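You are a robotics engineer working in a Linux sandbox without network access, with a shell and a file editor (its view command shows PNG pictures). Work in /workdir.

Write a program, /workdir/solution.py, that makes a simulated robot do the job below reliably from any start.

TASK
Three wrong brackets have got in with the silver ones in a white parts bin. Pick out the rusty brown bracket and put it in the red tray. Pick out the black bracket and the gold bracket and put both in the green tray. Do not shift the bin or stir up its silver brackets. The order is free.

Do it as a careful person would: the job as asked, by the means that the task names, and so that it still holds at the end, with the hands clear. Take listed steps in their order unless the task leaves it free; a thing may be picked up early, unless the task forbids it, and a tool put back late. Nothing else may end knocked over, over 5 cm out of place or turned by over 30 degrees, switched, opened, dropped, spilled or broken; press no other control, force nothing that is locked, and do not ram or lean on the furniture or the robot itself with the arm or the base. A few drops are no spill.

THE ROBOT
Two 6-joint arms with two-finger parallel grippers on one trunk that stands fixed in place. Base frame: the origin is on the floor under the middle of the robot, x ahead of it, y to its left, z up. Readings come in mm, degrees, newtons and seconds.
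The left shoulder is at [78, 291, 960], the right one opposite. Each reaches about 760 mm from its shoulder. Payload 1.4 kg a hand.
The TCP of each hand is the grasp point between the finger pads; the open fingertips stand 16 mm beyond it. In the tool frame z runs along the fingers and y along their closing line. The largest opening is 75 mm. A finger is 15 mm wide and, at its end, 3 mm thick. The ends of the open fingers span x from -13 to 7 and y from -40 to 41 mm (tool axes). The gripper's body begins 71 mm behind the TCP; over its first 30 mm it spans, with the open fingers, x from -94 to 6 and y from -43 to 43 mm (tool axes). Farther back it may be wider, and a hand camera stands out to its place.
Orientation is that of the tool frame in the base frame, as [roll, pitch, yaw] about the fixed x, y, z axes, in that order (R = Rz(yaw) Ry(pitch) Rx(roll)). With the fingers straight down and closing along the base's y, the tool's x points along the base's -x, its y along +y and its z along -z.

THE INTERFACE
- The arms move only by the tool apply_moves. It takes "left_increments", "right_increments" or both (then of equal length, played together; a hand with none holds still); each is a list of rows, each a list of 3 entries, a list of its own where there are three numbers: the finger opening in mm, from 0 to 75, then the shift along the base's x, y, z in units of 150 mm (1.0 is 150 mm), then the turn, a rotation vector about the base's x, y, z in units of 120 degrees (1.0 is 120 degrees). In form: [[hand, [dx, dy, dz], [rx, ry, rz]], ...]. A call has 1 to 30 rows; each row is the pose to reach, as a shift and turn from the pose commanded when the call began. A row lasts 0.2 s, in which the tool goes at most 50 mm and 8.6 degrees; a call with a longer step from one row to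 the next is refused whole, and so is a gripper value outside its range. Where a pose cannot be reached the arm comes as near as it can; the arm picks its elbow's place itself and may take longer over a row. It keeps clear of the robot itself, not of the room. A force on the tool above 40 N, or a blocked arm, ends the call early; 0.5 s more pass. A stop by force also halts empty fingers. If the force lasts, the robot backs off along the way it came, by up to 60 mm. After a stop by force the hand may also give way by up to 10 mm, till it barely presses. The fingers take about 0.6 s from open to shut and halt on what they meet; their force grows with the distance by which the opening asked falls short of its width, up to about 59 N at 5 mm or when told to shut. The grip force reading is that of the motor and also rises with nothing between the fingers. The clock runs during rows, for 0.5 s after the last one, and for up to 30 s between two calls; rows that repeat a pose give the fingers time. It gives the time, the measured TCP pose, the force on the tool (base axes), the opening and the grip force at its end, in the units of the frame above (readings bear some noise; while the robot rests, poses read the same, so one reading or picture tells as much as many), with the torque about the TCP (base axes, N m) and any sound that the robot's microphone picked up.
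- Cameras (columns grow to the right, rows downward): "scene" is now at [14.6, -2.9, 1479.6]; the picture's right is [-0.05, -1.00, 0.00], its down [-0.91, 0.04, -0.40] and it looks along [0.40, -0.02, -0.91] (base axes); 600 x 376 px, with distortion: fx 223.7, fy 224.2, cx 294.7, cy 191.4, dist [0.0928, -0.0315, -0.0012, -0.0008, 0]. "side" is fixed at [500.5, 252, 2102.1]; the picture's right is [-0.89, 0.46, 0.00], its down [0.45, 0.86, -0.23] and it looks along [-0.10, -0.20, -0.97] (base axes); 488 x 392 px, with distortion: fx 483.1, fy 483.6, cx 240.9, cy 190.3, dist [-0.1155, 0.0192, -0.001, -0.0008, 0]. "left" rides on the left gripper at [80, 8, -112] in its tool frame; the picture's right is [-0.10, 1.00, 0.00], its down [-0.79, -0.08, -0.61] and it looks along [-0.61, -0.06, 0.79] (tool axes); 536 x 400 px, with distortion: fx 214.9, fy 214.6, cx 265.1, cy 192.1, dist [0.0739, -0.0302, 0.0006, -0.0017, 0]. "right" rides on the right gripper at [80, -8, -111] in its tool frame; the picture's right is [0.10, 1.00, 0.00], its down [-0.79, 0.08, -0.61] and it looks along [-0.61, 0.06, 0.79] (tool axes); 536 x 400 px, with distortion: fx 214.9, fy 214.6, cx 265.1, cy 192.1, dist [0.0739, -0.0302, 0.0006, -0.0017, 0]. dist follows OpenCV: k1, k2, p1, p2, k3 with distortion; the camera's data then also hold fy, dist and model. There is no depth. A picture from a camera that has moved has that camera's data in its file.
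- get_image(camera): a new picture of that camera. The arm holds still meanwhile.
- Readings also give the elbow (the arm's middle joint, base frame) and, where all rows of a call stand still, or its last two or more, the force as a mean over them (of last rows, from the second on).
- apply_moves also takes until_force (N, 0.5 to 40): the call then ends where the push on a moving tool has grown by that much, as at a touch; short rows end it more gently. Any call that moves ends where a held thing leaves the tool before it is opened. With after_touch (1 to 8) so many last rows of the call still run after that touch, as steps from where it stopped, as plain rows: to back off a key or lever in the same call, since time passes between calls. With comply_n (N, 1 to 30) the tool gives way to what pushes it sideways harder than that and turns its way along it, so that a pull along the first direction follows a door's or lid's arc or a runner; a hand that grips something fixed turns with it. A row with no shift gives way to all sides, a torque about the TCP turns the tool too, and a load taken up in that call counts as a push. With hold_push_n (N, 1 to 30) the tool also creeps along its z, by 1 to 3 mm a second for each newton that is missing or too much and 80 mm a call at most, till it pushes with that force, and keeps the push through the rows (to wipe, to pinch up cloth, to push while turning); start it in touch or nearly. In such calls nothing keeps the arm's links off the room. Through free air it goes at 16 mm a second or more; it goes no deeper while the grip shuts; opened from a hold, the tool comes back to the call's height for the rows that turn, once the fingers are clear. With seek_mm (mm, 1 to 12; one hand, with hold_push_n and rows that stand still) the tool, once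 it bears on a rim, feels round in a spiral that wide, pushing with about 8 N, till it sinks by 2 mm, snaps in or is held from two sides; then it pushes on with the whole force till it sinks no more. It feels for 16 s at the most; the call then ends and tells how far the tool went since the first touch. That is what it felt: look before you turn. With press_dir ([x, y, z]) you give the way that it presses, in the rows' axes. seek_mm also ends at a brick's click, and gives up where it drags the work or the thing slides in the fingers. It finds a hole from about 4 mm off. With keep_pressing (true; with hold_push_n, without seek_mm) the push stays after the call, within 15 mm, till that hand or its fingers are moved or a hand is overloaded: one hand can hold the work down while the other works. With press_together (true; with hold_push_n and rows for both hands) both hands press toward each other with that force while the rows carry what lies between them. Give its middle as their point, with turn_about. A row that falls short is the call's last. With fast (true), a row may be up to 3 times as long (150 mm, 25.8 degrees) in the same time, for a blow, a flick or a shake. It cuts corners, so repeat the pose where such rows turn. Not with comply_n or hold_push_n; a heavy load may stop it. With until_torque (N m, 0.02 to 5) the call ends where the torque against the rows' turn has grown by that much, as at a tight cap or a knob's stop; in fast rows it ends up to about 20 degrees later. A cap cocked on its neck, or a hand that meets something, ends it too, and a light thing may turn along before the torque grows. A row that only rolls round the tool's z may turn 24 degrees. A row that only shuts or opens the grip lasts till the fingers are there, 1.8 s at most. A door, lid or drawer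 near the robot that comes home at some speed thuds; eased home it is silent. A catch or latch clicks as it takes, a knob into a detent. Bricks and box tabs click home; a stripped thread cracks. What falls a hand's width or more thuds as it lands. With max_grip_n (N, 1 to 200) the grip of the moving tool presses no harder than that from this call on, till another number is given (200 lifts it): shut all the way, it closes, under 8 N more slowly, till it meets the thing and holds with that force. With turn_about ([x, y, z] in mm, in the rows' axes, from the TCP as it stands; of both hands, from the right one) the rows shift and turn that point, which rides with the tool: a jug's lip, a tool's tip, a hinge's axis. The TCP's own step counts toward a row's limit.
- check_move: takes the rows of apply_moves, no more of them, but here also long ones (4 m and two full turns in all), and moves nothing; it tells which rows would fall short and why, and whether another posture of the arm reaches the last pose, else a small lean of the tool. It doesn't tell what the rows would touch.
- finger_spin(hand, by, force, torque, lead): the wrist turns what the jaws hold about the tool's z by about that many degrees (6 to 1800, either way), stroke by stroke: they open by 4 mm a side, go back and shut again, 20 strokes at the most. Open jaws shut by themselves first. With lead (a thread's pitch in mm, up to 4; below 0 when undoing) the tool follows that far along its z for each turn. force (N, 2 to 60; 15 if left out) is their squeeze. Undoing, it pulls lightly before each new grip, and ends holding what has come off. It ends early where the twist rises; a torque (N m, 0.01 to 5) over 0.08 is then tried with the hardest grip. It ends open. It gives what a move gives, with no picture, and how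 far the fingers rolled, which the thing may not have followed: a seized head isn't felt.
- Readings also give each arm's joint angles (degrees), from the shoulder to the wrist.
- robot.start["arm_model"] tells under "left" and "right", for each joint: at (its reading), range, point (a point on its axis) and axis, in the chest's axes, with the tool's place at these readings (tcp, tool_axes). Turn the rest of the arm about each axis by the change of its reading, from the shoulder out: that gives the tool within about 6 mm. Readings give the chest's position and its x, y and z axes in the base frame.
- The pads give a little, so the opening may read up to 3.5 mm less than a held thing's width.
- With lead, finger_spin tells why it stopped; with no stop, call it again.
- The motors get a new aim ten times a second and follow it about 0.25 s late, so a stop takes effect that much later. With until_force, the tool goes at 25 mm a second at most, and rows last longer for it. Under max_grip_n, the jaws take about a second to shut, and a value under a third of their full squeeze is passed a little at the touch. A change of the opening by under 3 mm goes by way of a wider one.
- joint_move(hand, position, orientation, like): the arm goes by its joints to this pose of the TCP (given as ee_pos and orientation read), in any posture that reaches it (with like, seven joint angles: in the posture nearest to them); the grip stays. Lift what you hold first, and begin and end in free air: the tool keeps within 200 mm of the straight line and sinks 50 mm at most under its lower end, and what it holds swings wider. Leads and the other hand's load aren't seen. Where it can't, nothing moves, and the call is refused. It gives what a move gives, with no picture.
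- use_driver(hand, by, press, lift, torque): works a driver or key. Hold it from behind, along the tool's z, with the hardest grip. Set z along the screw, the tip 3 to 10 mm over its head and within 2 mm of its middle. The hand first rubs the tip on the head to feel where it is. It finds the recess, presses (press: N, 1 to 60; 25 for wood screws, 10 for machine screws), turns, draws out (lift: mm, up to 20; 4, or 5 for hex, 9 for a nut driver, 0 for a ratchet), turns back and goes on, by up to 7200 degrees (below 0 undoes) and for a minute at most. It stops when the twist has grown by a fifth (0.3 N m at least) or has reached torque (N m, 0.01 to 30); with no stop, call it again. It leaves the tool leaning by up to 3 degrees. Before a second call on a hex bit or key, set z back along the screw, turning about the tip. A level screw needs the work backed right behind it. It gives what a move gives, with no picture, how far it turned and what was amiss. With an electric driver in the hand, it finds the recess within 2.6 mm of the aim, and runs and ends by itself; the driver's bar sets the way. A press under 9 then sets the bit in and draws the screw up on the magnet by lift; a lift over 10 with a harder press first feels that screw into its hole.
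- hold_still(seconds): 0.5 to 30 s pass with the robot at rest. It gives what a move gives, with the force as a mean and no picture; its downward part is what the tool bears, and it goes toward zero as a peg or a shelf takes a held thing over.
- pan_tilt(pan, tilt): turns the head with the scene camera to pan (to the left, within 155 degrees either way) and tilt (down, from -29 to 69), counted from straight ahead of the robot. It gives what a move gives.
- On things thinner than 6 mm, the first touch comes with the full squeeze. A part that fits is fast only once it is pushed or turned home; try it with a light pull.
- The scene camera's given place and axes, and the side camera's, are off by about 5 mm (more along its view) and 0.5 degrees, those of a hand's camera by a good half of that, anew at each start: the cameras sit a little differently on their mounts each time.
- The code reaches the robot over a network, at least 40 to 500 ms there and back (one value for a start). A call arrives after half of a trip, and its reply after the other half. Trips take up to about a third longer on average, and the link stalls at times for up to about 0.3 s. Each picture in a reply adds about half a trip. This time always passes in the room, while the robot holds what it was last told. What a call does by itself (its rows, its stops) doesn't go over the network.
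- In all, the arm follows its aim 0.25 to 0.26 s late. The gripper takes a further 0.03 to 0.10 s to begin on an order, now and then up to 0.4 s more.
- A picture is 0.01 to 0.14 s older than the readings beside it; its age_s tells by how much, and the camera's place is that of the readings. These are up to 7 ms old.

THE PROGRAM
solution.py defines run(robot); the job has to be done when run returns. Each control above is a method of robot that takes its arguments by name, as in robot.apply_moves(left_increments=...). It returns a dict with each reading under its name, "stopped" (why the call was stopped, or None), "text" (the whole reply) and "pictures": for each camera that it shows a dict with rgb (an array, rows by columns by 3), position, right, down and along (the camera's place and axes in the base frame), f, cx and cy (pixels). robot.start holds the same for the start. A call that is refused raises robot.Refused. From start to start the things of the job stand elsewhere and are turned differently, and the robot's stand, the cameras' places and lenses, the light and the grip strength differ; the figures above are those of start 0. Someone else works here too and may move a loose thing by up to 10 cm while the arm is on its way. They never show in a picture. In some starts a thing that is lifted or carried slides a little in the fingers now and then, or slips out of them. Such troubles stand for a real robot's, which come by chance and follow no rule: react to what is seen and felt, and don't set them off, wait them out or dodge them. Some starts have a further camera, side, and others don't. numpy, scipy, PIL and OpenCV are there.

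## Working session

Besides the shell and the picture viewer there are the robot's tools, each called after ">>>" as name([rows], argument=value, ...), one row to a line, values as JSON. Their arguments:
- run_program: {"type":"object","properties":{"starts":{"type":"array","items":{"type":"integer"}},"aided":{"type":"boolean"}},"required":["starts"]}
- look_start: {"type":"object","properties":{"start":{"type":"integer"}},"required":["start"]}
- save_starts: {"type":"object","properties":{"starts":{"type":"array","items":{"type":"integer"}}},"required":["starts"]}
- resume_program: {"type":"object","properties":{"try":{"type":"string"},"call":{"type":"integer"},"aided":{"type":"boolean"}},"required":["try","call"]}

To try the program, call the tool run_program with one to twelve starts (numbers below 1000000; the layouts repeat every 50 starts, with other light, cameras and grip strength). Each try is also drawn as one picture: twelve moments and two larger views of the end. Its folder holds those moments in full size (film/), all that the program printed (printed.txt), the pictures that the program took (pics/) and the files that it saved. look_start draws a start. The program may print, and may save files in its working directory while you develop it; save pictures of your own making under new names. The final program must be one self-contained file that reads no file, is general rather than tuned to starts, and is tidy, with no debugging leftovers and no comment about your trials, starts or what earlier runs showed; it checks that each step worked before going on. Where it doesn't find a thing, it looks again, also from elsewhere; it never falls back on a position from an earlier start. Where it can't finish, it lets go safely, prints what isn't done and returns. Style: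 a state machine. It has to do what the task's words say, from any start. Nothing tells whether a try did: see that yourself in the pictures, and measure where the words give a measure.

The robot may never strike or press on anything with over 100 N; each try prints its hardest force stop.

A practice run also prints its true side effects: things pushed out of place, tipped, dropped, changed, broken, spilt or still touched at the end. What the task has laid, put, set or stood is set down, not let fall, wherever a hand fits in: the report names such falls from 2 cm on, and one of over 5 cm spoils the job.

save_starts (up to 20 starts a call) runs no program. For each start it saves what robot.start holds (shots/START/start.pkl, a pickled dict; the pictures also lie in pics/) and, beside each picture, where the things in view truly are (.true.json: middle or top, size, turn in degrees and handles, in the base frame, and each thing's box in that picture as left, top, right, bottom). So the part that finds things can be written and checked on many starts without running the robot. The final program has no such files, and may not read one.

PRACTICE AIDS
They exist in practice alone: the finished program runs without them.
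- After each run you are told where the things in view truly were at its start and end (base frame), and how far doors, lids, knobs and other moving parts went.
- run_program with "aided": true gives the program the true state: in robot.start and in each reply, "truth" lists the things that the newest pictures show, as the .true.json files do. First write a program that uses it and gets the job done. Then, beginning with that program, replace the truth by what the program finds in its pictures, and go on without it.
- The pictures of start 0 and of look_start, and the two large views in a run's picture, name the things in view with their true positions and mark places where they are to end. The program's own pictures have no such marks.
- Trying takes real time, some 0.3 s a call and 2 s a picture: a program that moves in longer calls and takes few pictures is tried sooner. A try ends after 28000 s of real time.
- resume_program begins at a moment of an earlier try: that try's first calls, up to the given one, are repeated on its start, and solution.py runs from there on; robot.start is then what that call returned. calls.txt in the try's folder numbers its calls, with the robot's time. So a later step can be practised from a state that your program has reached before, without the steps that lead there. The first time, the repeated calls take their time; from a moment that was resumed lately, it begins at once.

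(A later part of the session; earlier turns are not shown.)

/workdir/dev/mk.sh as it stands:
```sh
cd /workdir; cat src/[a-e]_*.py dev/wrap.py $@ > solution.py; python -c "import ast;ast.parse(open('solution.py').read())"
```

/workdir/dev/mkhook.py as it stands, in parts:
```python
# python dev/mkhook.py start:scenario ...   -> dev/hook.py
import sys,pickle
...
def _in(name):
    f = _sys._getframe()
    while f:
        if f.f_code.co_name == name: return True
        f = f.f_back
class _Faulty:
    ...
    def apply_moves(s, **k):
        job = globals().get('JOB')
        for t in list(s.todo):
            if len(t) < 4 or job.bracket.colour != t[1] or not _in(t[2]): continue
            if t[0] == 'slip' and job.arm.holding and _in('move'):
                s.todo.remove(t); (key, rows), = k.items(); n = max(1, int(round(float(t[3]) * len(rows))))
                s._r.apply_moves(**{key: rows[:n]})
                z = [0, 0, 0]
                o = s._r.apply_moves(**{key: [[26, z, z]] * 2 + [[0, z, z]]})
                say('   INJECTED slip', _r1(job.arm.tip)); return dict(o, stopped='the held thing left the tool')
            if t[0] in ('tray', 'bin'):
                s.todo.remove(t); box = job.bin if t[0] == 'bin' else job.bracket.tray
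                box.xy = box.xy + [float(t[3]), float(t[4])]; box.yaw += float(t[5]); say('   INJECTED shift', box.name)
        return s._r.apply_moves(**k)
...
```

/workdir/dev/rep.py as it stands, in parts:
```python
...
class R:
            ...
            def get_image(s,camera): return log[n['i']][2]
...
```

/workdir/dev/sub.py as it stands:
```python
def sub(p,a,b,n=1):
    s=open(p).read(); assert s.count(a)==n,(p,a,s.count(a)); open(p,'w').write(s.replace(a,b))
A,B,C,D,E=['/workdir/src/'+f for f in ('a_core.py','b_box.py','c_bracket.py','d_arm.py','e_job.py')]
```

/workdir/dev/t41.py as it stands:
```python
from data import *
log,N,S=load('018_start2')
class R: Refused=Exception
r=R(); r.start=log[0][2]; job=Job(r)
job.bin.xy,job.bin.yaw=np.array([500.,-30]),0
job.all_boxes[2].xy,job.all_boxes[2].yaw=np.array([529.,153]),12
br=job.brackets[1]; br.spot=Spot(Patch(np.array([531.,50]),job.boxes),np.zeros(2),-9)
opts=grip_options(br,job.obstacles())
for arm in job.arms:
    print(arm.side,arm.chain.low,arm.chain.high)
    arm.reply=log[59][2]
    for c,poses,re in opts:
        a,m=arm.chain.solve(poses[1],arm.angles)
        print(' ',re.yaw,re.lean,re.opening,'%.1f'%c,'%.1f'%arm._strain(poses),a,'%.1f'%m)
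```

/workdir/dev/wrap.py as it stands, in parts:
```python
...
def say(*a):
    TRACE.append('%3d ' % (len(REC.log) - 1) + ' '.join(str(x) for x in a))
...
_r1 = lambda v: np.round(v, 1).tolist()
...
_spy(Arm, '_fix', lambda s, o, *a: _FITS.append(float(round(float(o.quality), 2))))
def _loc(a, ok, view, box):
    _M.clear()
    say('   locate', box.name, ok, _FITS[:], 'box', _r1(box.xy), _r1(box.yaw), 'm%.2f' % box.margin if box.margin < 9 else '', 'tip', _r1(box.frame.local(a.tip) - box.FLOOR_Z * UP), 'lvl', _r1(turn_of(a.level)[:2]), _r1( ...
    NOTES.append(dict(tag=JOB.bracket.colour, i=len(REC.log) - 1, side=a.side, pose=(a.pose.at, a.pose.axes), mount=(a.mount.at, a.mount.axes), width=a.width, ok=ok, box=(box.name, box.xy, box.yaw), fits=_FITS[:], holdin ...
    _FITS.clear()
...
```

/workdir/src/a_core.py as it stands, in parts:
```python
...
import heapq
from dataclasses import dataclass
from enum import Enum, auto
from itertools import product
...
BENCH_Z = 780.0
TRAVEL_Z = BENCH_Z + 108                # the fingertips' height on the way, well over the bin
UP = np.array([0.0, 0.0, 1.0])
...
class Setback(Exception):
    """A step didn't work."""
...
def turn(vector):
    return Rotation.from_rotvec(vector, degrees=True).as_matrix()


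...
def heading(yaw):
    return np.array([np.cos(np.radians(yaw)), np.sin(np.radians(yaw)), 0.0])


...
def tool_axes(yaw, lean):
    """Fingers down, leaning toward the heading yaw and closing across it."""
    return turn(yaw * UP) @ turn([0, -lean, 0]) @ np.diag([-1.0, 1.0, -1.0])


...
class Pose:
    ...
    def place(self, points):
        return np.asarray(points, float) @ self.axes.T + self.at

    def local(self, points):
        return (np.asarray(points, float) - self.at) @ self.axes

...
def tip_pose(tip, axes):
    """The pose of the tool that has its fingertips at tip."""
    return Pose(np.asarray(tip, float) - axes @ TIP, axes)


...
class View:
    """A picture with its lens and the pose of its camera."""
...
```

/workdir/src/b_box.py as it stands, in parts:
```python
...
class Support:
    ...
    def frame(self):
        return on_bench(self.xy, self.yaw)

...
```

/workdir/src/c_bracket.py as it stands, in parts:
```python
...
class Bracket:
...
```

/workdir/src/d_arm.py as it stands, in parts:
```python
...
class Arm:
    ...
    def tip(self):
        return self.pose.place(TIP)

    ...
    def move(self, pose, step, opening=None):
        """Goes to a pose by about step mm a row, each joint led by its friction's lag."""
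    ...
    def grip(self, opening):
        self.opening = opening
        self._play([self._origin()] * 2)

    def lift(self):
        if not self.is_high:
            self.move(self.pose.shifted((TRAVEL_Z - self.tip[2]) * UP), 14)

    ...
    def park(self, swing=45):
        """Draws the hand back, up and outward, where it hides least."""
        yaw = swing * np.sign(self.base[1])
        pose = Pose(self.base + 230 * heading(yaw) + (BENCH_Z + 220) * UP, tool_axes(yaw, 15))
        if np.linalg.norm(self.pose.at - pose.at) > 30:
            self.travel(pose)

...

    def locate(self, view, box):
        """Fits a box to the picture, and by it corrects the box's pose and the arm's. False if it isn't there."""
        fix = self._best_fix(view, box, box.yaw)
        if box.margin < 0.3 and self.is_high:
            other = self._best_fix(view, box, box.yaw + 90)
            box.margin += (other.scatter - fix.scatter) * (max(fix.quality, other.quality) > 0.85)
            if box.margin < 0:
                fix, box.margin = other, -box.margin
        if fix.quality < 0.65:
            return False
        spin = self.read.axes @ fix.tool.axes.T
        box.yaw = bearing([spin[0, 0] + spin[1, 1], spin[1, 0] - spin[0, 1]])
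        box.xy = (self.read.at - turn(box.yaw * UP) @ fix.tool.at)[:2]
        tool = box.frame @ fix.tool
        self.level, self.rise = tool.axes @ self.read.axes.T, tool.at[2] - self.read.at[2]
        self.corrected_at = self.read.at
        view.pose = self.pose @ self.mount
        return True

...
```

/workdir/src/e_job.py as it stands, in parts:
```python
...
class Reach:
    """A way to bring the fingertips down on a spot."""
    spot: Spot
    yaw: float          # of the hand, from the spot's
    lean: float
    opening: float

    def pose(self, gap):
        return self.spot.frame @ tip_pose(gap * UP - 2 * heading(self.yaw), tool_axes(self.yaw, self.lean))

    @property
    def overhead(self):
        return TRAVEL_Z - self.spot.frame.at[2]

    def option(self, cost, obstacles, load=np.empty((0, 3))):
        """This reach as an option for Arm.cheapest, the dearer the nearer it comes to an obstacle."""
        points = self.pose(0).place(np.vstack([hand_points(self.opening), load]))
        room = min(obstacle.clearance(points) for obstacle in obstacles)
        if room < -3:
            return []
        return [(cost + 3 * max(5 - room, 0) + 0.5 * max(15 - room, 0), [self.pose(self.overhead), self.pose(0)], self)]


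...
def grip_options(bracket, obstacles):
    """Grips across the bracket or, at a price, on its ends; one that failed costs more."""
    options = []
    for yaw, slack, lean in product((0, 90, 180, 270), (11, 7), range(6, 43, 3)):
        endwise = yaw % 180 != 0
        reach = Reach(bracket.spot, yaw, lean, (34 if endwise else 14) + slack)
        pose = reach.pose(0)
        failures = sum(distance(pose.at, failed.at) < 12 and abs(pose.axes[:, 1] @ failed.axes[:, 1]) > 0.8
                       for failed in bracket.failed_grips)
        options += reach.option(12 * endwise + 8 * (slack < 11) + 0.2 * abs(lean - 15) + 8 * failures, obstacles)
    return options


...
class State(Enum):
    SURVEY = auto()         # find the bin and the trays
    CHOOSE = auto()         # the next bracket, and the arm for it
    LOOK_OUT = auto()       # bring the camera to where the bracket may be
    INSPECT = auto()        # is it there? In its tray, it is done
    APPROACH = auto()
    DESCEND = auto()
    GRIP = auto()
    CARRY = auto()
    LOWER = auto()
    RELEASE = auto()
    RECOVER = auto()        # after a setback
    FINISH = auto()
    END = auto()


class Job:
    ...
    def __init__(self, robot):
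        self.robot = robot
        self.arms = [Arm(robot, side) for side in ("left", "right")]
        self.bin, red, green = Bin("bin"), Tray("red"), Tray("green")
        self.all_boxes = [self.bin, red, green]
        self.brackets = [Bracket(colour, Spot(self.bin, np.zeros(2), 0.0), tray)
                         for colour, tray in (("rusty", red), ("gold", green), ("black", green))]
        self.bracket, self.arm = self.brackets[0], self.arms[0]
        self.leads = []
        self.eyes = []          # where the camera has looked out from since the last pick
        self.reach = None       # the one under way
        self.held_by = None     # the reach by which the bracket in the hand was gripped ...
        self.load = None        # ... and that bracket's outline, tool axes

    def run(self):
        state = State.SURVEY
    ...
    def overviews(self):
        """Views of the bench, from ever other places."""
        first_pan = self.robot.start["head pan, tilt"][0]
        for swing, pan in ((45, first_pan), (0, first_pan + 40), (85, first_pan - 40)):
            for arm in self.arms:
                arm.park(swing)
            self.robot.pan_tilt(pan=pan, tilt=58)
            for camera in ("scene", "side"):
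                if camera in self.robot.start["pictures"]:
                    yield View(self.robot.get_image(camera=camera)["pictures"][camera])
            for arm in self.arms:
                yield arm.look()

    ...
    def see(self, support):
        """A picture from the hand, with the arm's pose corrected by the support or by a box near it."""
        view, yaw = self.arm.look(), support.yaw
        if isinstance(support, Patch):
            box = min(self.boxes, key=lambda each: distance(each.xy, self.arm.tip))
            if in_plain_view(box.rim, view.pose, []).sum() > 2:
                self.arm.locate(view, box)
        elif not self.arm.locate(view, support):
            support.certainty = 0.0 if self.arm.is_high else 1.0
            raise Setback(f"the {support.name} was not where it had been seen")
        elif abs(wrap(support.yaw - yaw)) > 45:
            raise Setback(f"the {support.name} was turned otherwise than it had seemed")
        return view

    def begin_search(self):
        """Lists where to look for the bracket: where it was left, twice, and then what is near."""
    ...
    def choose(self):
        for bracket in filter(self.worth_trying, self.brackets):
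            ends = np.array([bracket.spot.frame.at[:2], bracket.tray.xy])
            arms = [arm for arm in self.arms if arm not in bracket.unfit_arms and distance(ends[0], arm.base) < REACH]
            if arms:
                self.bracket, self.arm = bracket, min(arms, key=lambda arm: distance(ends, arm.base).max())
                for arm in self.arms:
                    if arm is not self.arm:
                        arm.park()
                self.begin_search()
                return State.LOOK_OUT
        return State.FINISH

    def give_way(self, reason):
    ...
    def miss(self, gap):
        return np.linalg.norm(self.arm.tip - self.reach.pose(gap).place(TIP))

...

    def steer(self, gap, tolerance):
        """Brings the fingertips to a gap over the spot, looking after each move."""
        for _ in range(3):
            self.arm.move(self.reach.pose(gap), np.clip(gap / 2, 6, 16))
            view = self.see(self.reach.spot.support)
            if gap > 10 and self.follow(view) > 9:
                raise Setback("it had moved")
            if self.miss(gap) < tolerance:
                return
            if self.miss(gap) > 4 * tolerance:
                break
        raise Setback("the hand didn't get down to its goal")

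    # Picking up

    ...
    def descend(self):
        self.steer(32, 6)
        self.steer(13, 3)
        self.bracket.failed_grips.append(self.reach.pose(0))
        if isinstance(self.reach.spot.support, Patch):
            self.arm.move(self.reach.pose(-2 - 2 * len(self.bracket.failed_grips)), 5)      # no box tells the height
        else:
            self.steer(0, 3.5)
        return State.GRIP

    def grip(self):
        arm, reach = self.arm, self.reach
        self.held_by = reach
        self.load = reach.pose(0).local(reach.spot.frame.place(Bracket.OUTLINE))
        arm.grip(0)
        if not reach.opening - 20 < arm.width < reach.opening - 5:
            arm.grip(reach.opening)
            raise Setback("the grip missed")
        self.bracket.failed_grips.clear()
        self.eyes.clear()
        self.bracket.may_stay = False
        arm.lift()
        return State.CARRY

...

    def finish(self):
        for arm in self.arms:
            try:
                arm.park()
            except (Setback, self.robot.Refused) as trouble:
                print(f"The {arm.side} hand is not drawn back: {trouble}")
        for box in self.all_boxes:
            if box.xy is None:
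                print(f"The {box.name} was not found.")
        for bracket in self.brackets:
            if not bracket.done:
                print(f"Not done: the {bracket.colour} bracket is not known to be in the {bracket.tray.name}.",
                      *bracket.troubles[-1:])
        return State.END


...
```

```bash
cd /workdir && export PYTHONPATH=$PYTHONPATH:dev && rm -rf src_v3 && cp -r src src_v3 && python - <<'E'
from sub import *
sub(A,"from dataclasses import dataclass\n","from dataclasses import dataclass, replace\n")
# no side camera
sub(E,'''            for camera in ("scene", "side"):
                if camera in self.robot.start["pictures"]:
                    yield View(self.robot.get_image(camera=camera)["pictures"][camera])
''','''            yield View(self.robot.get_image(camera="scene")["pictures"]["scene"])
''')
# stricter incidental fixes
sub(D,'''    def locate(self, view, box):''','''    def locate(self, view, box, least_quality=0.65):''')
sub(D,"        if fix.quality < 0.65:\n","        if fix.quality < least_quality:\n")
sub(E,"                self.arm.locate(view, box)\n","                self.arm.locate(view, box, 0.85)\n")
# roll
sub(E,'''    opening: float

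    def pose(self, gap):
        return self.spot.frame @ tip_pose(gap * UP - 2 * heading(self.yaw), tool_axes(self.yaw, self.lean))
''','''    opening: float
    roll: float = 0.0   # to the side, away from a wall

    def pose(self, gap):
        axes = turn(self.roll * heading(self.yaw)) @ tool_axes(self.yaw, self.lean)
        height = gap + self.opening / 2 * abs(axes[2, 1])
        return self.spot.frame @ tip_pose(height * UP - 2 * heading(self.yaw), axes)
''')
sub(E,'''    """Grips across the bracket or, at a price, on its ends; one that failed costs more."""
    options = []
    for yaw, slack, lean in product((0, 90, 180, 270), (11, 7), range(6, 43, 3)):
        endwise = yaw % 180 != 0
        reach = Reach(bracket.spot, yaw, lean, (34 if endwise else 14) + slack)
''','''    """Grips across the bracket or, at a price, on its ends or with a roll; one that failed costs more."""
    options = []
    for yaw, slack, lean, roll in product((0, 90, 180, 270), (11, 7), range(6, 43, 3), (0, -14, 14, -26, 26)):
        endwise = yaw % 180 != 0
        if endwise and roll:
            continue
        reach = Reach(bracket.spot, yaw, lean, (34 if endwise else 14) + slack, roll)
''')
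sub(E,'''        options += reach.option(12 * endwise + 8 * (slack < 11) + 0.2 * abs(lean - 15) + 8 * failures, obstacles)
''','''        cost = 12 * endwise + 8 * (slack < 11) + 0.2 * abs(lean - 15) + 5 * np.sqrt(abs(roll)) + 8 * failures
        options += reach.option(cost, obstacles)
''')
sub(E,"        self.load = reach.pose(0).local(reach.spot.frame.place(Bracket.OUTLINE))\n",
      "        self.load = replace(reach, roll=0.0).pose(0).local(reach.spot.frame.place(Bracket.OUTLINE))\n")
# blocked descent
sub(E,'''    def steer(self, gap, tolerance):
        """Brings the fingertips to a gap over the spot, looking after each move."""
''','''    def steer(self, gap, tolerance, last_tolerance=0.0):
        """Brings the fingertips to a gap over the spot, looking after each move."""
''')
sub(E,'''                break
        raise Setback("the hand didn't get down to its goal")
''','''                break
        if self.miss(gap) > last_tolerance:
            raise Setback("the hand didn't get down to its goal")
''')
sub(E,"            self.steer(0, 3.5)\n","            self.steer(0, 3.5, 11)      # the fingertips may come to rest on other brackets\n")
# review
sub(E,'''    RECOVER = auto()        # after a setback
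''','''    RECOVER = auto()        # after a setback
    REVIEW = auto()         # are the earlier ones still in their trays?
''')
sub(E,'''                self.begin_search()
                return State.LOOK_OUT
        return State.FINISH
''','''                self.begin_search()
                return State.LOOK_OUT
        return State.FINISH if self.reviewed else State.REVIEW
''')
sub(E,'''        self.load = None        # ... and that bracket's outline, tool axes
''','''        self.load = None        # ... and that bracket's outline, tool axes
        self.reviewed = False
''')
sub(E,'''    def finish(self):
        for arm in self.arms:
            try:
                arm.park()
''','''    def review(self):
        self.reviewed = True
        self.brackets.reverse()
        for bracket in self.brackets:
            bracket.done &= bracket is self.bracket
        return State.CHOOSE

    def finish(self):
        for arm in self.arms:
            try:
                if arm.holding:
                    arm.let_go()
                arm.park()
''')
sub(D,'''    def lift(self):''','''    def let_go(self):
        """Lowers the load till it meets something, and opens there."""
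        rows = [[0, [0, 0, z / 150], [0, 0, 0]] for z in np.linspace(0, BENCH_Z - self.tip[2], 25).tolist()]
        self.aim, self.reply = None, self.robot.apply_moves(**{self.side + "_increments": rows}, until_force=15)
        self.grip(self.width + 9)

    def lift(self):''')
E
sed -i 's/def _loc(a, ok, view, box):/def _loc(a, ok, view, box, *_):/; s/, .open., o.opening)/, "open", o.opening, "roll", o.roll)/' dev/wrap.py; grep -n "roll" dev/wrap.py | cut -c1-50; python dev/t41.py 2>&1 | awk '$5!="inf"' | head -30
```

```text
62:    if isinstance(o, Reach): say('   plan', len
left [-139.  -79.   22.  -79.   11. -109.] [164. 109. 166.  79. 169. 109.]
  0 12 25 34.9 13.6 [18.9 62.  54.7 45.7 67.3 16.2] 0.0
  0 15 25 39.0 17.7 [23.2 60.3 55.3 46.1 80.6 17.5] 0.0
  0 15 25 33.2 1.9 [19.1 58.  62.7 38.5 68.2 17.6] 0.0
  0 18 25 39.0 2.5 [23.4 56.5 63.  39.4 81.6 18.2] 0.0
  0 18 25 33.4 0.0 [19.3 54.6 69.6 31.9 69.2 18.9] 0.0
  0 21 25 38.9 0.1 [23.7 53.3 69.6 33.  82.7 18.9] 0.0
  0 21 25 34.1 0.0 [19.5 51.7 75.7 25.6 70.3 20.2] 0.0
  0 24 25 39.0 0.0 [24.1 50.5 75.6 27.  83.8 19.5] 0.0
  0 24 25 34.8 0.0 [19.8 49.2 81.3 19.5 71.5 21.4] 0.0
  0 27 25 39.4 0.0 [24.4 48.  81.  21.2 85.  20.1] 0.0
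  0 27 25 35.6 0.0 [20.1 47.  86.4 13.6 72.8 22.6] 0.0
  0 30 25 43.0 0.0 [24.8 45.9 86.  15.4 86.2 20.7] 0.0
  0 30 25 36.3 0.0 [20.5 45.1 91.1  7.9 74.2 23.7] 0.0
  0 33 25 44.6 0.0 [25.2 44.1 90.6  9.8 87.5 21.2] 0.0
  0 33 25 37.1 0.0 [20.9 43.4 95.5  2.2 75.7 24.8] 0.0
  0 36 25 46.4 0.0 [25.6 42.5 95.   4.2 88.9 21.6] 0.0
  0 36 25 37.8 0.0 [21.3 42.  99.6 -3.4 77.2 25.8] 0.0
  0 39 25 48.4 0.0 [26.1 41.2 99.  -1.3 90.3 22. ] 0.0
  0 39 25 41.1 0.0 [ 21.8  40.9 103.4  -8.9  78.9  26.7] 0.0
  0 42 25 50.6 0.0 [ 26.6  40.2 102.8  -6.8  91.8  22.3] 0.0
  0 42 25 46.0 0.0 [ 22.3  40.1 106.9 -14.4  80.6  27.5] 0.0
  0 12 21 38.8 12.8 [18.9 62.1 54.8 45.6 67.3 16.2] 0.0
  0 15 21 40.5 17.2 [23.2 60.4 55.4 46.  80.6 17.5] 0.0
  0 15 21 38.0 1.8 [19.1 58.1 62.8 38.4 68.2 17.6] 0.0
  0 18 21 40.3 2.4 [23.4 56.6 63.  39.3 81.6 18.2] 0.0
  0 18 21 38.5 0.0 [19.3 54.7 69.6 31.8 69.2 18.9] 0.0
  0 21 21 40.2 0.0 [23.7 53.3 69.7 33.  82.7 18.9] 0.0
  0 21 21 39.2 0.0 [19.5 51.8 75.8 25.4 70.3 20.2] 0.0
  0 24 21 43.7 0.0 [24.1 50.5 75.6 26.9 83.8 19.5] 0.0
```

```bash
cd /workdir && export PYTHONPATH=$PYTHONPATH:dev && python - <<'E'
from sub import *
sub('dev/mkhook.py',"""            if t[0] in ('tray', 'bin'):""","""            if t[0] == 'drop' and job.arm.holding and _in('move'):
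                s.todo.remove(t); arm = job.arm; key, = k; sg = -np.sign(job.held_by.spot.xy[0]); z = [0, 0, 0]
                box = job.bin if t[3] == 'bin' else job.bracket.tray
                if t[3] != 'bin': sg = 1
                at = box.frame.place([sg * float(t[4]), sg * float(t[5]), 0]); axes = turn(float(t[7]) * UP) @ arm.pose.axes
                arm.move(tip_pose([*at[:2], TRAVEL_Z], axes), 30)
                if float(t[6]) < 100: arm.move(tip_pose([*at[:2], BENCH_Z + float(t[6])], axes), 10)
                o = s._r.apply_moves(**{key: [[22, z, z]] * 2 + [[22, [0, 0, .1], z], [0, [0, 0, .15], z]]})
                say('   INJECTED slip', _r1(at)); return dict(o, stopped='the held thing left the tool')
            if t[0] in ('tray', 'bin'):""")
E
python dev/mkhook.py 2:slip,gold,carry,0.6 0:drop,black,carry,bin,28,0,108,0 1:drop,gold,carry,bin,28,20,108,20 3:drop,black,carry,bin,-20,84,108,0 4:drop,rusty,carry,bin,-20,-84,108,0 9:drop,gold,carry,bin,-88,0,108,0 11:drop,rusty,carry,bin,25,-20,108,0 12:drop,black,carry,bin,-24,34,108,50 13:drop,black,carry,tray,0,22,108,0 14:drop,black,carry,tray,0,-56,108,0 && sh dev/mk.sh dev/hook.py
```

```text
(no output)
```

>>> run_program(starts=[2,0,1,3,4,9,11,12,13,14], aided=true)

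```text
start 2: the program ran to its end; ended at 520 s after 271 calls; force stops 0; side effects: none; picture: runs/020_start2/film.png
truly, at the start (base frame, mm): black bracket middle [476.0, -30.0, 824.0], turned 0.0 degrees; pass tray middle [529.0, 153.0, 794.0], turned 12.0 degrees; yellow zinc bracket middle [476.0, -57.0, 824.0], turned 0.0 degrees; rusty bracket middle [476.0, -3.0, 824.0], turned 0.0 degrees; reject tray middle [491.0, -188.0, 794.0], turned 51.0 degrees; steel bracket middle [524.0, -69.0, 826.0], turned -13.0 degrees; steel bracket middle [523.0, -52.0, 829.0], turned 153.0 degrees; steel bracket middle [522.0, -49.0, 829.0], turned 153.0 degrees; steel bracket middle [517.0, -38.0, 824.0], turned 117.0 degrees; white parts bin middle [500.0, -30.0, 813.0], turned -90.0 degrees; steel bracket middle [525.0, -38.0, 827.0], turned 165.0 degrees; steel bracket middle [542.0, -47.0, 831.0], turned 85.0 degrees; steel bracket middle [535.0, -24.0, 826.0], turned -93.0 degrees; steel bracket middle [528.0, -9.0, 824.0], turned 177.0 degrees; steel bracket middle [524.0, 7.0, 824.0], turned -179.0 degrees
truly, at the end (base frame, mm): black bracket middle [551.0, 158.0, 788.0], turned 3.0 degrees; pass tray middle [529.0, 153.0, 794.0], turned 12.0 degrees; yellow zinc bracket middle [510.0, 152.0, 789.0], turned 96.0 degrees; rusty bracket middle [490.0, -187.0, 788.0], turned -28.0 degrees; reject tray middle [491.0, -188.0, 794.0], turned 51.0 degrees
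scenario [['slip', 'gold', 'carry', '0.6']]
SETBACK 61 carry gold the left arm stopped short (the held thing left the tool)
SETBACK 83 grip gold the grip missed
SETBACK 99 descend gold the hand didn't get down to its goal
SETBACK 122 descend gold the hand didn't get down to its goal
SETBACK 142 descend gold the hand didn't get down to its goal
SETBACK 170 descend gold the hand didn't get down to its goal
SETBACK 184 descend gold it had moved
SETBACK 204 approach gold the hand didn't get over its goal
calls 271 cpu 79 done [True, True, True]

start 0: the program ran to its end; ended at 459 s after 268 calls; force stops 0; side effects: none; picture: runs/020_start0/film.png
truly, at the start (base frame, mm): black bracket middle [426.0, 20.0, 824.0], turned 0.0 degrees; pass tray middle [391.0, 257.0, 794.0], turned 125.0 degrees; yellow zinc bracket middle [426.0, -7.0, 824.0], turned 0.0 degrees; rusty bracket middle [426.0, 47.0, 824.0], turned 0.0 degrees; reject tray middle [428.0, -223.0, 794.0], turned 8.0 degrees; steel bracket middle [474.0, -19.0, 826.0], turned -13.0 degrees; steel bracket middle [473.0, -2.0, 829.0], turned 153.0 degrees; steel bracket middle [472.0, 1.0, 829.0], turned 153.0 degrees; steel bracket middle [474.0, 57.0, 824.0], turned -179.0 degrees; white parts bin middle [450.0, 20.0, 813.0], turned -90.0 degrees; steel bracket middle [475.0, 12.0, 827.0], turned 165.0 degrees; steel bracket middle [478.0, 41.0, 824.0], turned 177.0 degrees; steel bracket middle [492.0, 3.0, 831.0], turned 85.0 degrees; steel bracket middle [485.0, 26.0, 826.0], turned -93.0 degrees; steel bracket middle [621.0, 274.0, 784.0], turned -26.0 degrees; steel bracket middle [621.0, 340.0, 783.0], turned 8.0 degrees
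truly, at the end (base frame, mm): black bracket middle [479.0, 21.0, 836.0], turned 4.0 degrees; pass tray middle [391.0, 257.0, 794.0], turned 125.0 degrees; yellow zinc bracket middle [373.0, 273.0, 788.0], turned -5.0 degrees; rusty bracket middle [429.0, -224.0, 788.0], turned 13.0 degrees; reject tray middle [428.0, -223.0, 794.0], turned 8.0 degrees
truly, parts that move: lamp button slides from 0 (shut) to 2 (open) mm: -0 at the start, -0 to -0 on the way, -0 at the end
scenario [['drop', 'black', 'carry', 'bin', '28', '0', '108', '0']]
SETBACK 75 carry black the left arm stopped short (the held thing left the tool)
SETBACK 131 look_out black the left arm didn't find it
SETBACK 146 descend black it was not where it had been seen
SETBACK 165 descend black it had moved
SETBACK 180 descend black it was not where it had been seen
SETBACK 195 descend black it was not where it had been seen
SETBACK 215 approach black the hand didn't get over its goal
SETBACK 230 descend black it was not where it had been seen
SETBACK 257 descend black it had moved
Not done: the black bracket is not known to be in the green tray. it had moved
calls 269 cpu 90 done [False, True, True]

start 1: the program ran to its end; ended at 203 s after 125 calls; force stops 0; side effects: none; picture: runs/020_start1/film.png
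truly, at the start (base frame, mm): black bracket middle [426.0, 70.0, 824.0], turned 0.0 degrees; pass tray middle [466.0, 313.0, 794.0], turned -46.0 degrees; yellow zinc bracket middle [426.0, 43.0, 824.0], turned 0.0 degrees; rusty bracket middle [426.0, 97.0, 824.0], turned 0.0 degrees; reject tray middle [511.0, -165.0, 794.0], turned 83.0 degrees; steel bracket middle [474.0, 107.0, 824.0], turned -179.0 degrees; steel bracket middle [478.0, 91.0, 824.0], turned 177.0 degrees; white parts bin middle [450.0, 70.0, 813.0], turned -90.0 degrees; steel bracket middle [467.0, 62.0, 824.0], turned 117.0 degrees; steel bracket middle [475.0, 62.0, 827.0], turned 165.0 degrees; steel bracket middle [472.0, 51.0, 829.0], turned 153.0 degrees; steel bracket middle [485.0, 76.0, 826.0], turned -93.0 degrees; steel bracket middle [473.0, 48.0, 829.0], turned 153.0 degrees; steel bracket middle [492.0, 53.0, 831.0], turned 85.0 degrees; steel bracket middle [474.0, 31.0, 826.0], turned -13.0 degrees; steel bracket middle [621.0, 324.0, 784.0], turned -26.0 degrees
truly, at the end (base frame, mm): black bracket middle [446.0, 325.0, 788.0], turned -1.0 degrees; pass tray middle [466.0, 313.0, 794.0], turned -46.0 degrees; yellow zinc bracket middle [478.0, 296.0, 789.0], turned 23.0 degrees; rusty bracket middle [510.0, -166.0, 788.0], turned 0.0 degrees; reject tray middle [511.0, -165.0, 794.0], turned 83.0 degrees
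truly, parts that move: lamp button slides from 0 (shut) to 2 (open) mm: -0 at the start, -0 to -0 on the way, -0 at the end
scenario [['drop', 'gold', 'carry', 'bin', '28', '20', '108', '20']]
SETBACK 59 carry gold the left arm stopped short (the held thing left the tool)
calls 126 cpu 34 done [True, True, True]

start 3: the program ran to its end; ended at 414 s after 218 calls; force stops 0; side effects: none; picture: runs/020_start3/film.png
truly, at the start (base frame, mm): black bracket middle [426.0, 70.0, 824.0], turned 0.0 degrees; pass tray middle [439.0, 355.0, 794.0], turned 162.0 degrees; yellow zinc bracket middle [426.0, 43.0, 824.0], turned 0.0 degrees; rusty bracket middle [426.0, 97.0, 824.0], turned 0.0 degrees; reject tray middle [390.0, -174.0, 794.0], turned 156.0 degrees; steel bracket middle [474.0, 107.0, 824.0], turned -179.0 degrees; steel bracket middle [474.0, 31.0, 826.0], turned -13.0 degrees; steel bracket middle [477.0, 32.0, 824.0], turned -11.0 degrees; steel bracket middle [473.0, 48.0, 829.0], turned 153.0 degrees; steel bracket middle [472.0, 51.0, 829.0], turned 153.0 degrees; steel bracket middle [478.0, 91.0, 824.0], turned 177.0 degrees; steel bracket middle [467.0, 62.0, 824.0], turned 117.0 degrees; white parts bin middle [450.0, 70.0, 813.0], turned -90.0 degrees; steel bracket middle [475.0, 62.0, 827.0], turned 165.0 degrees; steel bracket middle [485.0, 76.0, 826.0], turned -93.0 degrees; steel bracket middle [492.0, 53.0, 831.0], turned 85.0 degrees
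truly, at the end (base frame, mm): black bracket middle [430.0, 151.0, 784.0], turned 0.0 degrees; pass tray middle [439.0, 355.0, 794.0], turned 162.0 degrees; yellow zinc bracket middle [418.0, 361.0, 788.0], turned 6.0 degrees; rusty bracket middle [387.0, -175.0, 788.0], turned 64.0 degrees; reject tray middle [390.0, -174.0, 794.0], turned 156.0 degrees
scenario [['drop', 'black', 'carry', 'bin', '-20', '84', '108', '0']]
SETBACK 88 carry black the left arm stopped short (the held thing left the tool)
SETBACK 98 descend black it had moved
SETBACK 114 descend black it had moved
SETBACK 130 descend black it had moved
SETBACK 143 descend black it had moved
SETBACK 167 descend black it had moved
SETBACK 180 descend black it had moved
SETBACK 193 descend black it had moved
SETBACK 209 descend black it had moved
Not done: the black bracket is not known to be in the green tray. it had moved
calls 219 cpu 60 done [False, True, True]

start 4: the program ran to its end; ended at 583 s after 305 calls; force stops 0; side effects: none; picture: runs/020_start4/film.png
truly, at the start (base frame, mm): black bracket middle [426.0, 20.0, 824.0], turned 0.0 degrees; pass tray middle [379.0, 201.0, 794.0], turned -144.0 degrees; yellow zinc bracket middle [426.0, -7.0, 824.0], turned 0.0 degrees; rusty bracket middle [426.0, 47.0, 824.0], turned 0.0 degrees; reject tray middle [479.0, -135.0, 794.0], turned -130.0 degrees; steel bracket middle [474.0, 57.0, 824.0], turned -179.0 degrees; steel bracket middle [474.0, -19.0, 826.0], turned -13.0 degrees; steel bracket middle [478.0, 41.0, 824.0], turned 177.0 degrees; steel bracket middle [473.0, -2.0, 829.0], turned 153.0 degrees; steel bracket middle [472.0, 1.0, 829.0], turned 153.0 degrees; steel bracket middle [477.0,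 -18.0, 824.0], turned -11.0 degrees; steel bracket middle [467.0, 12.0, 824.0], turned 117.0 degrees; white parts bin middle [450.0, 20.0, 813.0], turned -90.0 degrees; steel bracket middle [475.0, 12.0, 827.0], turned 165.0 degrees; steel bracket middle [485.0, 26.0, 826.0], turned -93.0 degrees; steel bracket middle [492.0, 3.0, 831.0], turned 85.0 degrees
truly, at the end (base frame, mm): black bracket middle [397.0, 213.0, 789.0], turned -39.0 degrees; pass tray middle [379.0, 201.0, 794.0], turned -144.0 degrees; yellow zinc bracket middle [357.0, 194.0, 788.0], turned -17.0 degrees; rusty bracket middle [487.0, -144.0, 791.0], turned -158.0 degrees; reject tray middle [479.0, -135.0, 794.0], turned -130.0 degrees
truly, parts that move: lamp button slides from 0 (shut) to 2 (open) mm: -0 at the start, -0 to -0 on the way, -0 at the end
scenario [['drop', 'rusty', 'carry', 'bin', '-20', '-84', '108', '0']]
SETBACK 24 carry rusty the right arm stopped short (the held thing left the tool)
SETBACK 44 carry rusty the right arm stopped short (stopped in row 12 (right hand): the held thing left the tool; the commanded pose is now the measured one)
SETBACK 118 look_out rusty the right arm didn't find it
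SETBACK 151 descend rusty it was not where it had been seen
SETBACK 183 inspect rusty the red tray was not where it had been seen
calls 306 cpu 99 done [True, True, True]

start 9: the program ran to its end; ended at 215 s after 124 calls; force stops 0; side effects: none; picture: runs/020_start9/film.png
truly, at the start (base frame, mm): black bracket middle [426.0, 70.0, 824.0], turned 0.0 degrees; pass tray middle [474.0, 277.0, 794.0], turned -167.0 degrees; yellow zinc bracket middle [426.0, 43.0, 824.0], turned 0.0 degrees; rusty bracket middle [426.0, 97.0, 824.0], turned 0.0 degrees; reject tray middle [517.0, -186.0, 794.0], turned 112.0 degrees; steel bracket middle [474.0, 107.0, 824.0], turned -179.0 degrees; steel bracket middle [478.0, 91.0, 824.0], turned 177.0 degrees; white parts bin middle [450.0, 70.0, 813.0], turned -90.0 degrees; steel bracket middle [467.0, 62.0, 824.0], turned 117.0 degrees; steel bracket middle [475.0, 62.0, 827.0], turned 165.0 degrees; steel bracket middle [473.0, 48.0, 829.0], turned 153.0 degrees; steel bracket middle [485.0, 76.0, 826.0], turned -93.0 degrees; steel bracket middle [474.0, 31.0, 826.0], turned -13.0 degrees; steel bracket middle [492.0, 53.0, 831.0], turned 85.0 degrees; steel bracket middle [621.0, 324.0, 784.0], turned -26.0 degrees; steel bracket middle [675.0, 250.0, 784.0], turned -85.0 degrees
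truly, at the end (base frame, mm): black bracket middle [452.0, 277.0, 788.0], turned -3.0 degrees; pass tray middle [474.0, 277.0, 794.0], turned -167.0 degrees; yellow zinc bracket middle [490.0, 277.0, 788.0], turned -1.0 degrees; rusty bracket middle [520.0, -183.0, 788.0], turned 10.0 degrees; reject tray middle [517.0, -186.0, 794.0], turned 112.0 degrees
truly, parts that move: lamp button slides from 0 (shut) to 2 (open) mm: -0 at the start, -0 to -0 on the way, -0 at the end
scenario [['drop', 'gold', 'carry', 'bin', '-88', '0', '108', '0']]
SETBACK 60 carry gold the left arm stopped short (the held thing left the tool)
calls 125 cpu 34 done [True, True, True]

start 11: the program ran to its end; ended at 1003 s after 504 calls; force stops 0; side effects: near bracket was pushed out of place; near bracket was pushed out of place; near bracket was pushed out of place; near bracket was pushed out of place; picture: runs/020_start11/film.png
truly, at the start (base frame, mm): black bracket middle [426.0, 20.0, 824.0], turned 0.0 degrees; pass tray middle [473.0, 290.0, 794.0], turned 110.0 degrees; yellow zinc bracket middle [426.0, -7.0, 824.0], turned 0.0 degrees; rusty bracket middle [426.0, 47.0, 824.0], turned 0.0 degrees; reject tray middle [495.0, -135.0, 794.0], turned -76.0 degrees; steel bracket middle [474.0, 57.0, 824.0], turned -179.0 degrees; steel bracket middle [478.0, 41.0, 824.0], turned 177.0 degrees; steel bracket middle [474.0, -19.0, 826.0], turned -13.0 degrees; steel bracket middle [473.0, -2.0, 829.0], turned 153.0 degrees; steel bracket middle [472.0, 1.0, 829.0], turned 153.0 degrees; white parts bin middle [450.0, 20.0, 813.0], turned -90.0 degrees; steel bracket middle [475.0, 12.0, 827.0], turned 165.0 degrees; steel bracket middle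 [485.0, 26.0, 826.0], turned -93.0 degrees; steel bracket middle [492.0, 3.0, 831.0], turned 85.0 degrees; steel bracket middle [621.0, 274.0, 784.0], turned -26.0 degrees; steel bracket middle [621.0, 340.0, 783.0], turned 8.0 degrees
truly, at the end (base frame, mm): black bracket middle [458.0, 308.0, 788.0], turned -4.0 degrees; pass tray middle [473.0, 290.0, 794.0], turned 110.0 degrees; yellow zinc bracket middle [325.0, 8.0, 785.0], turned 48.0 degrees; rusty bracket middle [463.0, 30.0, 827.0], turned -17.0 degrees; reject tray middle [495.0, -135.0, 794.0], turned -76.0 degrees
truly, parts that move: lamp button slides from 0 (shut) to 2 (open) mm: -0 at the start, -0 to -0 on the way, -0 at the end
scenario [['drop', 'rusty', 'carry', 'bin', '25', '-20', '108', '0']]
SETBACK 24 carry rusty the right arm stopped short (the held thing left the tool)
SETBACK 43 descend rusty it had moved
SETBACK 63 descend rusty it had moved
SETBACK 75 descend rusty it had moved
SETBACK 145 look_out rusty the right arm didn't find it
SETBACK 160 descend rusty it had moved
SETBACK 173 descend rusty the bin was not where it had been seen
SETBACK 188 descend rusty it had moved
SETBACK 213 grip rusty the grip missed
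SETBACK 284 descend gold it was not where it had been seen
SETBACK 351 approach gold it was not where it had been seen
SETBACK 425 look_out gold the left arm didn't find it
SETBACK 445 descend gold it was not where it had been seen
Not done: the gold bracket is not known to be in the green tray. it was not where it had been seen
Not done: the rusty bracket is not known to be in the red tray. the grip missed
calls 505 cpu 189 done [True, False, False]

start 12: the program ran to its end; ended at 216 s after 122 calls; force stops 0; side effects: none; picture: runs/020_start12/film.png
truly, at the start (base frame, mm): black bracket middle [426.0, 70.0, 824.0], turned 0.0 degrees; pass tray middle [423.0, 289.0, 794.0], turned 112.0 degrees; yellow zinc bracket middle [426.0, 43.0, 824.0], turned 0.0 degrees; rusty bracket middle [426.0, 97.0, 824.0], turned 0.0 degrees; reject tray middle [493.0, -125.0, 794.0], turned 21.0 degrees; steel bracket middle [474.0, 107.0, 824.0], turned -179.0 degrees; steel bracket middle [478.0, 91.0, 824.0], turned 177.0 degrees; white parts bin middle [450.0, 70.0, 813.0], turned -90.0 degrees; steel bracket middle [467.0, 62.0, 824.0], turned 117.0 degrees; steel bracket middle [475.0, 62.0, 827.0], turned 165.0 degrees; steel bracket middle [485.0, 76.0, 826.0], turned -93.0 degrees; steel bracket middle [473.0, 48.0, 829.0], turned 153.0 degrees; steel bracket middle [474.0, 31.0, 826.0], turned -13.0 degrees; steel bracket middle [492.0, 53.0, 831.0], turned 85.0 degrees; steel bracket middle [621.0, 324.0, 784.0], turned -26.0 degrees; steel bracket middle [675.0, 250.0, 784.0], turned -85.0 degrees
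truly, at the end (base frame, mm): black bracket middle [410.0, 307.0, 788.0], turned 2.0 degrees; pass tray middle [423.0, 289.0, 794.0], turned 112.0 degrees; yellow zinc bracket middle [435.0, 267.0, 789.0], turned 2.0 degrees; rusty bracket middle [492.0, -125.0, 788.0], turned 25.0 degrees; reject tray middle [493.0, -125.0, 794.0], turned 21.0 degrees
scenario [['drop', 'black', 'carry', 'bin', '-24', '34', '108', '50']]
SETBACK 88 carry black the left arm stopped short (the held thing left the tool)
calls 123 cpu 37 done [True, True, True]

start 13: the program ran to its end; ended at 516 s after 221 calls; force stops 0; side effects: none; picture: runs/020_start13/film.png
truly, at the start (base frame, mm): black bracket middle [476.0, 20.0, 824.0], turned 0.0 degrees; pass tray middle [552.0, 163.0, 794.0], turned -86.0 degrees; yellow zinc bracket middle [476.0, -7.0, 824.0], turned 0.0 degrees; rusty bracket middle [476.0, 47.0, 824.0], turned 0.0 degrees; reject tray middle [460.0, -170.0, 794.0], turned 40.0 degrees; steel bracket middle [524.0, 57.0, 824.0], turned -179.0 degrees; steel bracket middle [524.0, -19.0, 826.0], turned -13.0 degrees; steel bracket middle [523.0, -2.0, 829.0], turned 153.0 degrees; steel bracket middle [522.0, 1.0, 829.0], turned 153.0 degrees; steel bracket middle [528.0, 41.0, 824.0], turned 177.0 degrees; steel bracket middle [527.0, -18.0, 824.0], turned -11.0 degrees; white parts bin middle [500.0, 20.0, 813.0], turned -90.0 degrees; steel bracket middle [517.0, 12.0, 824.0], turned 117.0 degrees; steel bracket middle [525.0, 12.0, 827.0], turned 165.0 degrees; steel bracket middle [535.0, 26.0, 826.0], turned -93.0 degrees; steel bracket middle [542.0, 3.0, 831.0], turned 85.0 degrees
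truly, at the end (base frame, mm): black bracket middle [546.0, 171.0, 791.0], turned 49.0 degrees; pass tray middle [552.0, 163.0, 794.0], turned -86.0 degrees; yellow zinc bracket middle [556.0, 141.0, 789.0], turned -16.0 degrees; rusty bracket middle [458.0, -171.0, 788.0], turned 39.0 degrees; reject tray middle [460.0, -170.0, 794.0], turned 40.0 degrees
scenario [['drop', 'black', 'carry', 'tray', '0', '22', '108', '0']]
SETBACK 85 carry black the left arm stopped short (the held thing left the tool)
SETBACK 141 look_out black the left arm didn't find it
SETBACK 151 inspect black the green tray was not where it had been seen
SETBACK 162 inspect black the green tray was not where it had been seen
SETBACK 173 inspect black the green tray was not where it had been seen
SETBACK 181 inspect black the green tray was turned otherwise than it had seemed
SETBACK 187 inspect gold the green tray was turned otherwise than it had seemed
SETBACK 193 inspect black the green tray was not where it had been seen
SETBACK 201 inspect black the green tray was not where it had been seen
SETBACK 209 inspect black the green tray was not where it had been seen
Not done: the black bracket is not known to be in the green tray. the green tray was not where it had been seen
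calls 222 cpu 79 done [False, True, True]

start 14: the program ran to its end; ended at 505 s after 258 calls; force stops 0; side effects: none; picture: runs/020_start14/film.png
truly, at the start (base frame, mm): black bracket middle [426.0, -30.0, 824.0], turned 0.0 degrees; pass tray middle [563.0, 113.0, 794.0], turned -43.0 degrees; yellow zinc bracket middle [426.0, -57.0, 824.0], turned 0.0 degrees; rusty bracket middle [426.0, -3.0, 824.0], turned 0.0 degrees; reject tray middle [458.0, -242.0, 794.0], turned 90.0 degrees; steel bracket middle [474.0, -69.0, 826.0], turned -13.0 degrees; steel bracket middle [473.0, -52.0, 829.0], turned 153.0 degrees; steel bracket middle [472.0, -49.0, 829.0], turned 153.0 degrees; steel bracket middle [467.0, -38.0, 824.0], turned 117.0 degrees; steel bracket middle [475.0, -38.0, 827.0], turned 165.0 degrees; steel bracket middle [474.0, 7.0, 824.0], turned -179.0 degrees; white parts bin middle [450.0, -30.0, 813.0], turned -90.0 degrees; steel bracket middle [492.0, -47.0, 831.0], turned 85.0 degrees; steel bracket middle [478.0, -9.0, 824.0], turned 177.0 degrees; steel bracket middle [485.0, -24.0, 826.0], turned -93.0 degrees; steel bracket middle [621.0, 224.0, 784.0], turned -26.0 degrees
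truly, at the end (base frame, mm): black bracket middle [543.0, 12.0, 784.0], turned -155.0 degrees; pass tray middle [567.0, 115.0, 794.0], turned -41.0 degrees; yellow zinc bracket middle [548.0, 128.0, 788.0], turned -39.0 degrees; rusty bracket middle [457.0, -243.0, 788.0], turned 8.0 degrees; reject tray middle [458.0, -242.0, 794.0], turned 90.0 degrees
truly, parts that move: sample button slides from 0 (shut) to 2 (open) mm: -0 at the start, -0 to -0 on the way, -0 at the end; lamp button slides from 0 (shut) to 2 (open) mm: -0 at the start, -0 to -0 on the way, -0 at the end
scenario [['drop', 'black', 'carry', 'tray', '0', '-56', '108', '0']]
SETBACK 85 carry black the left arm stopped short (the held thing left the tool)
SETBACK 100 descend black it was not where it had been seen
SETBACK 184 look_out black the left arm didn't find it
SETBACK 205 approach black it was not where it had been seen
SETBACK 221 approach black it was not where it had been seen
SETBACK 249 approach black the right arm can't grip it
Not done: the black bracket is not known to be in the green tray. the right arm can't grip it
calls 259 cpu 111 done [False, True, True]
```

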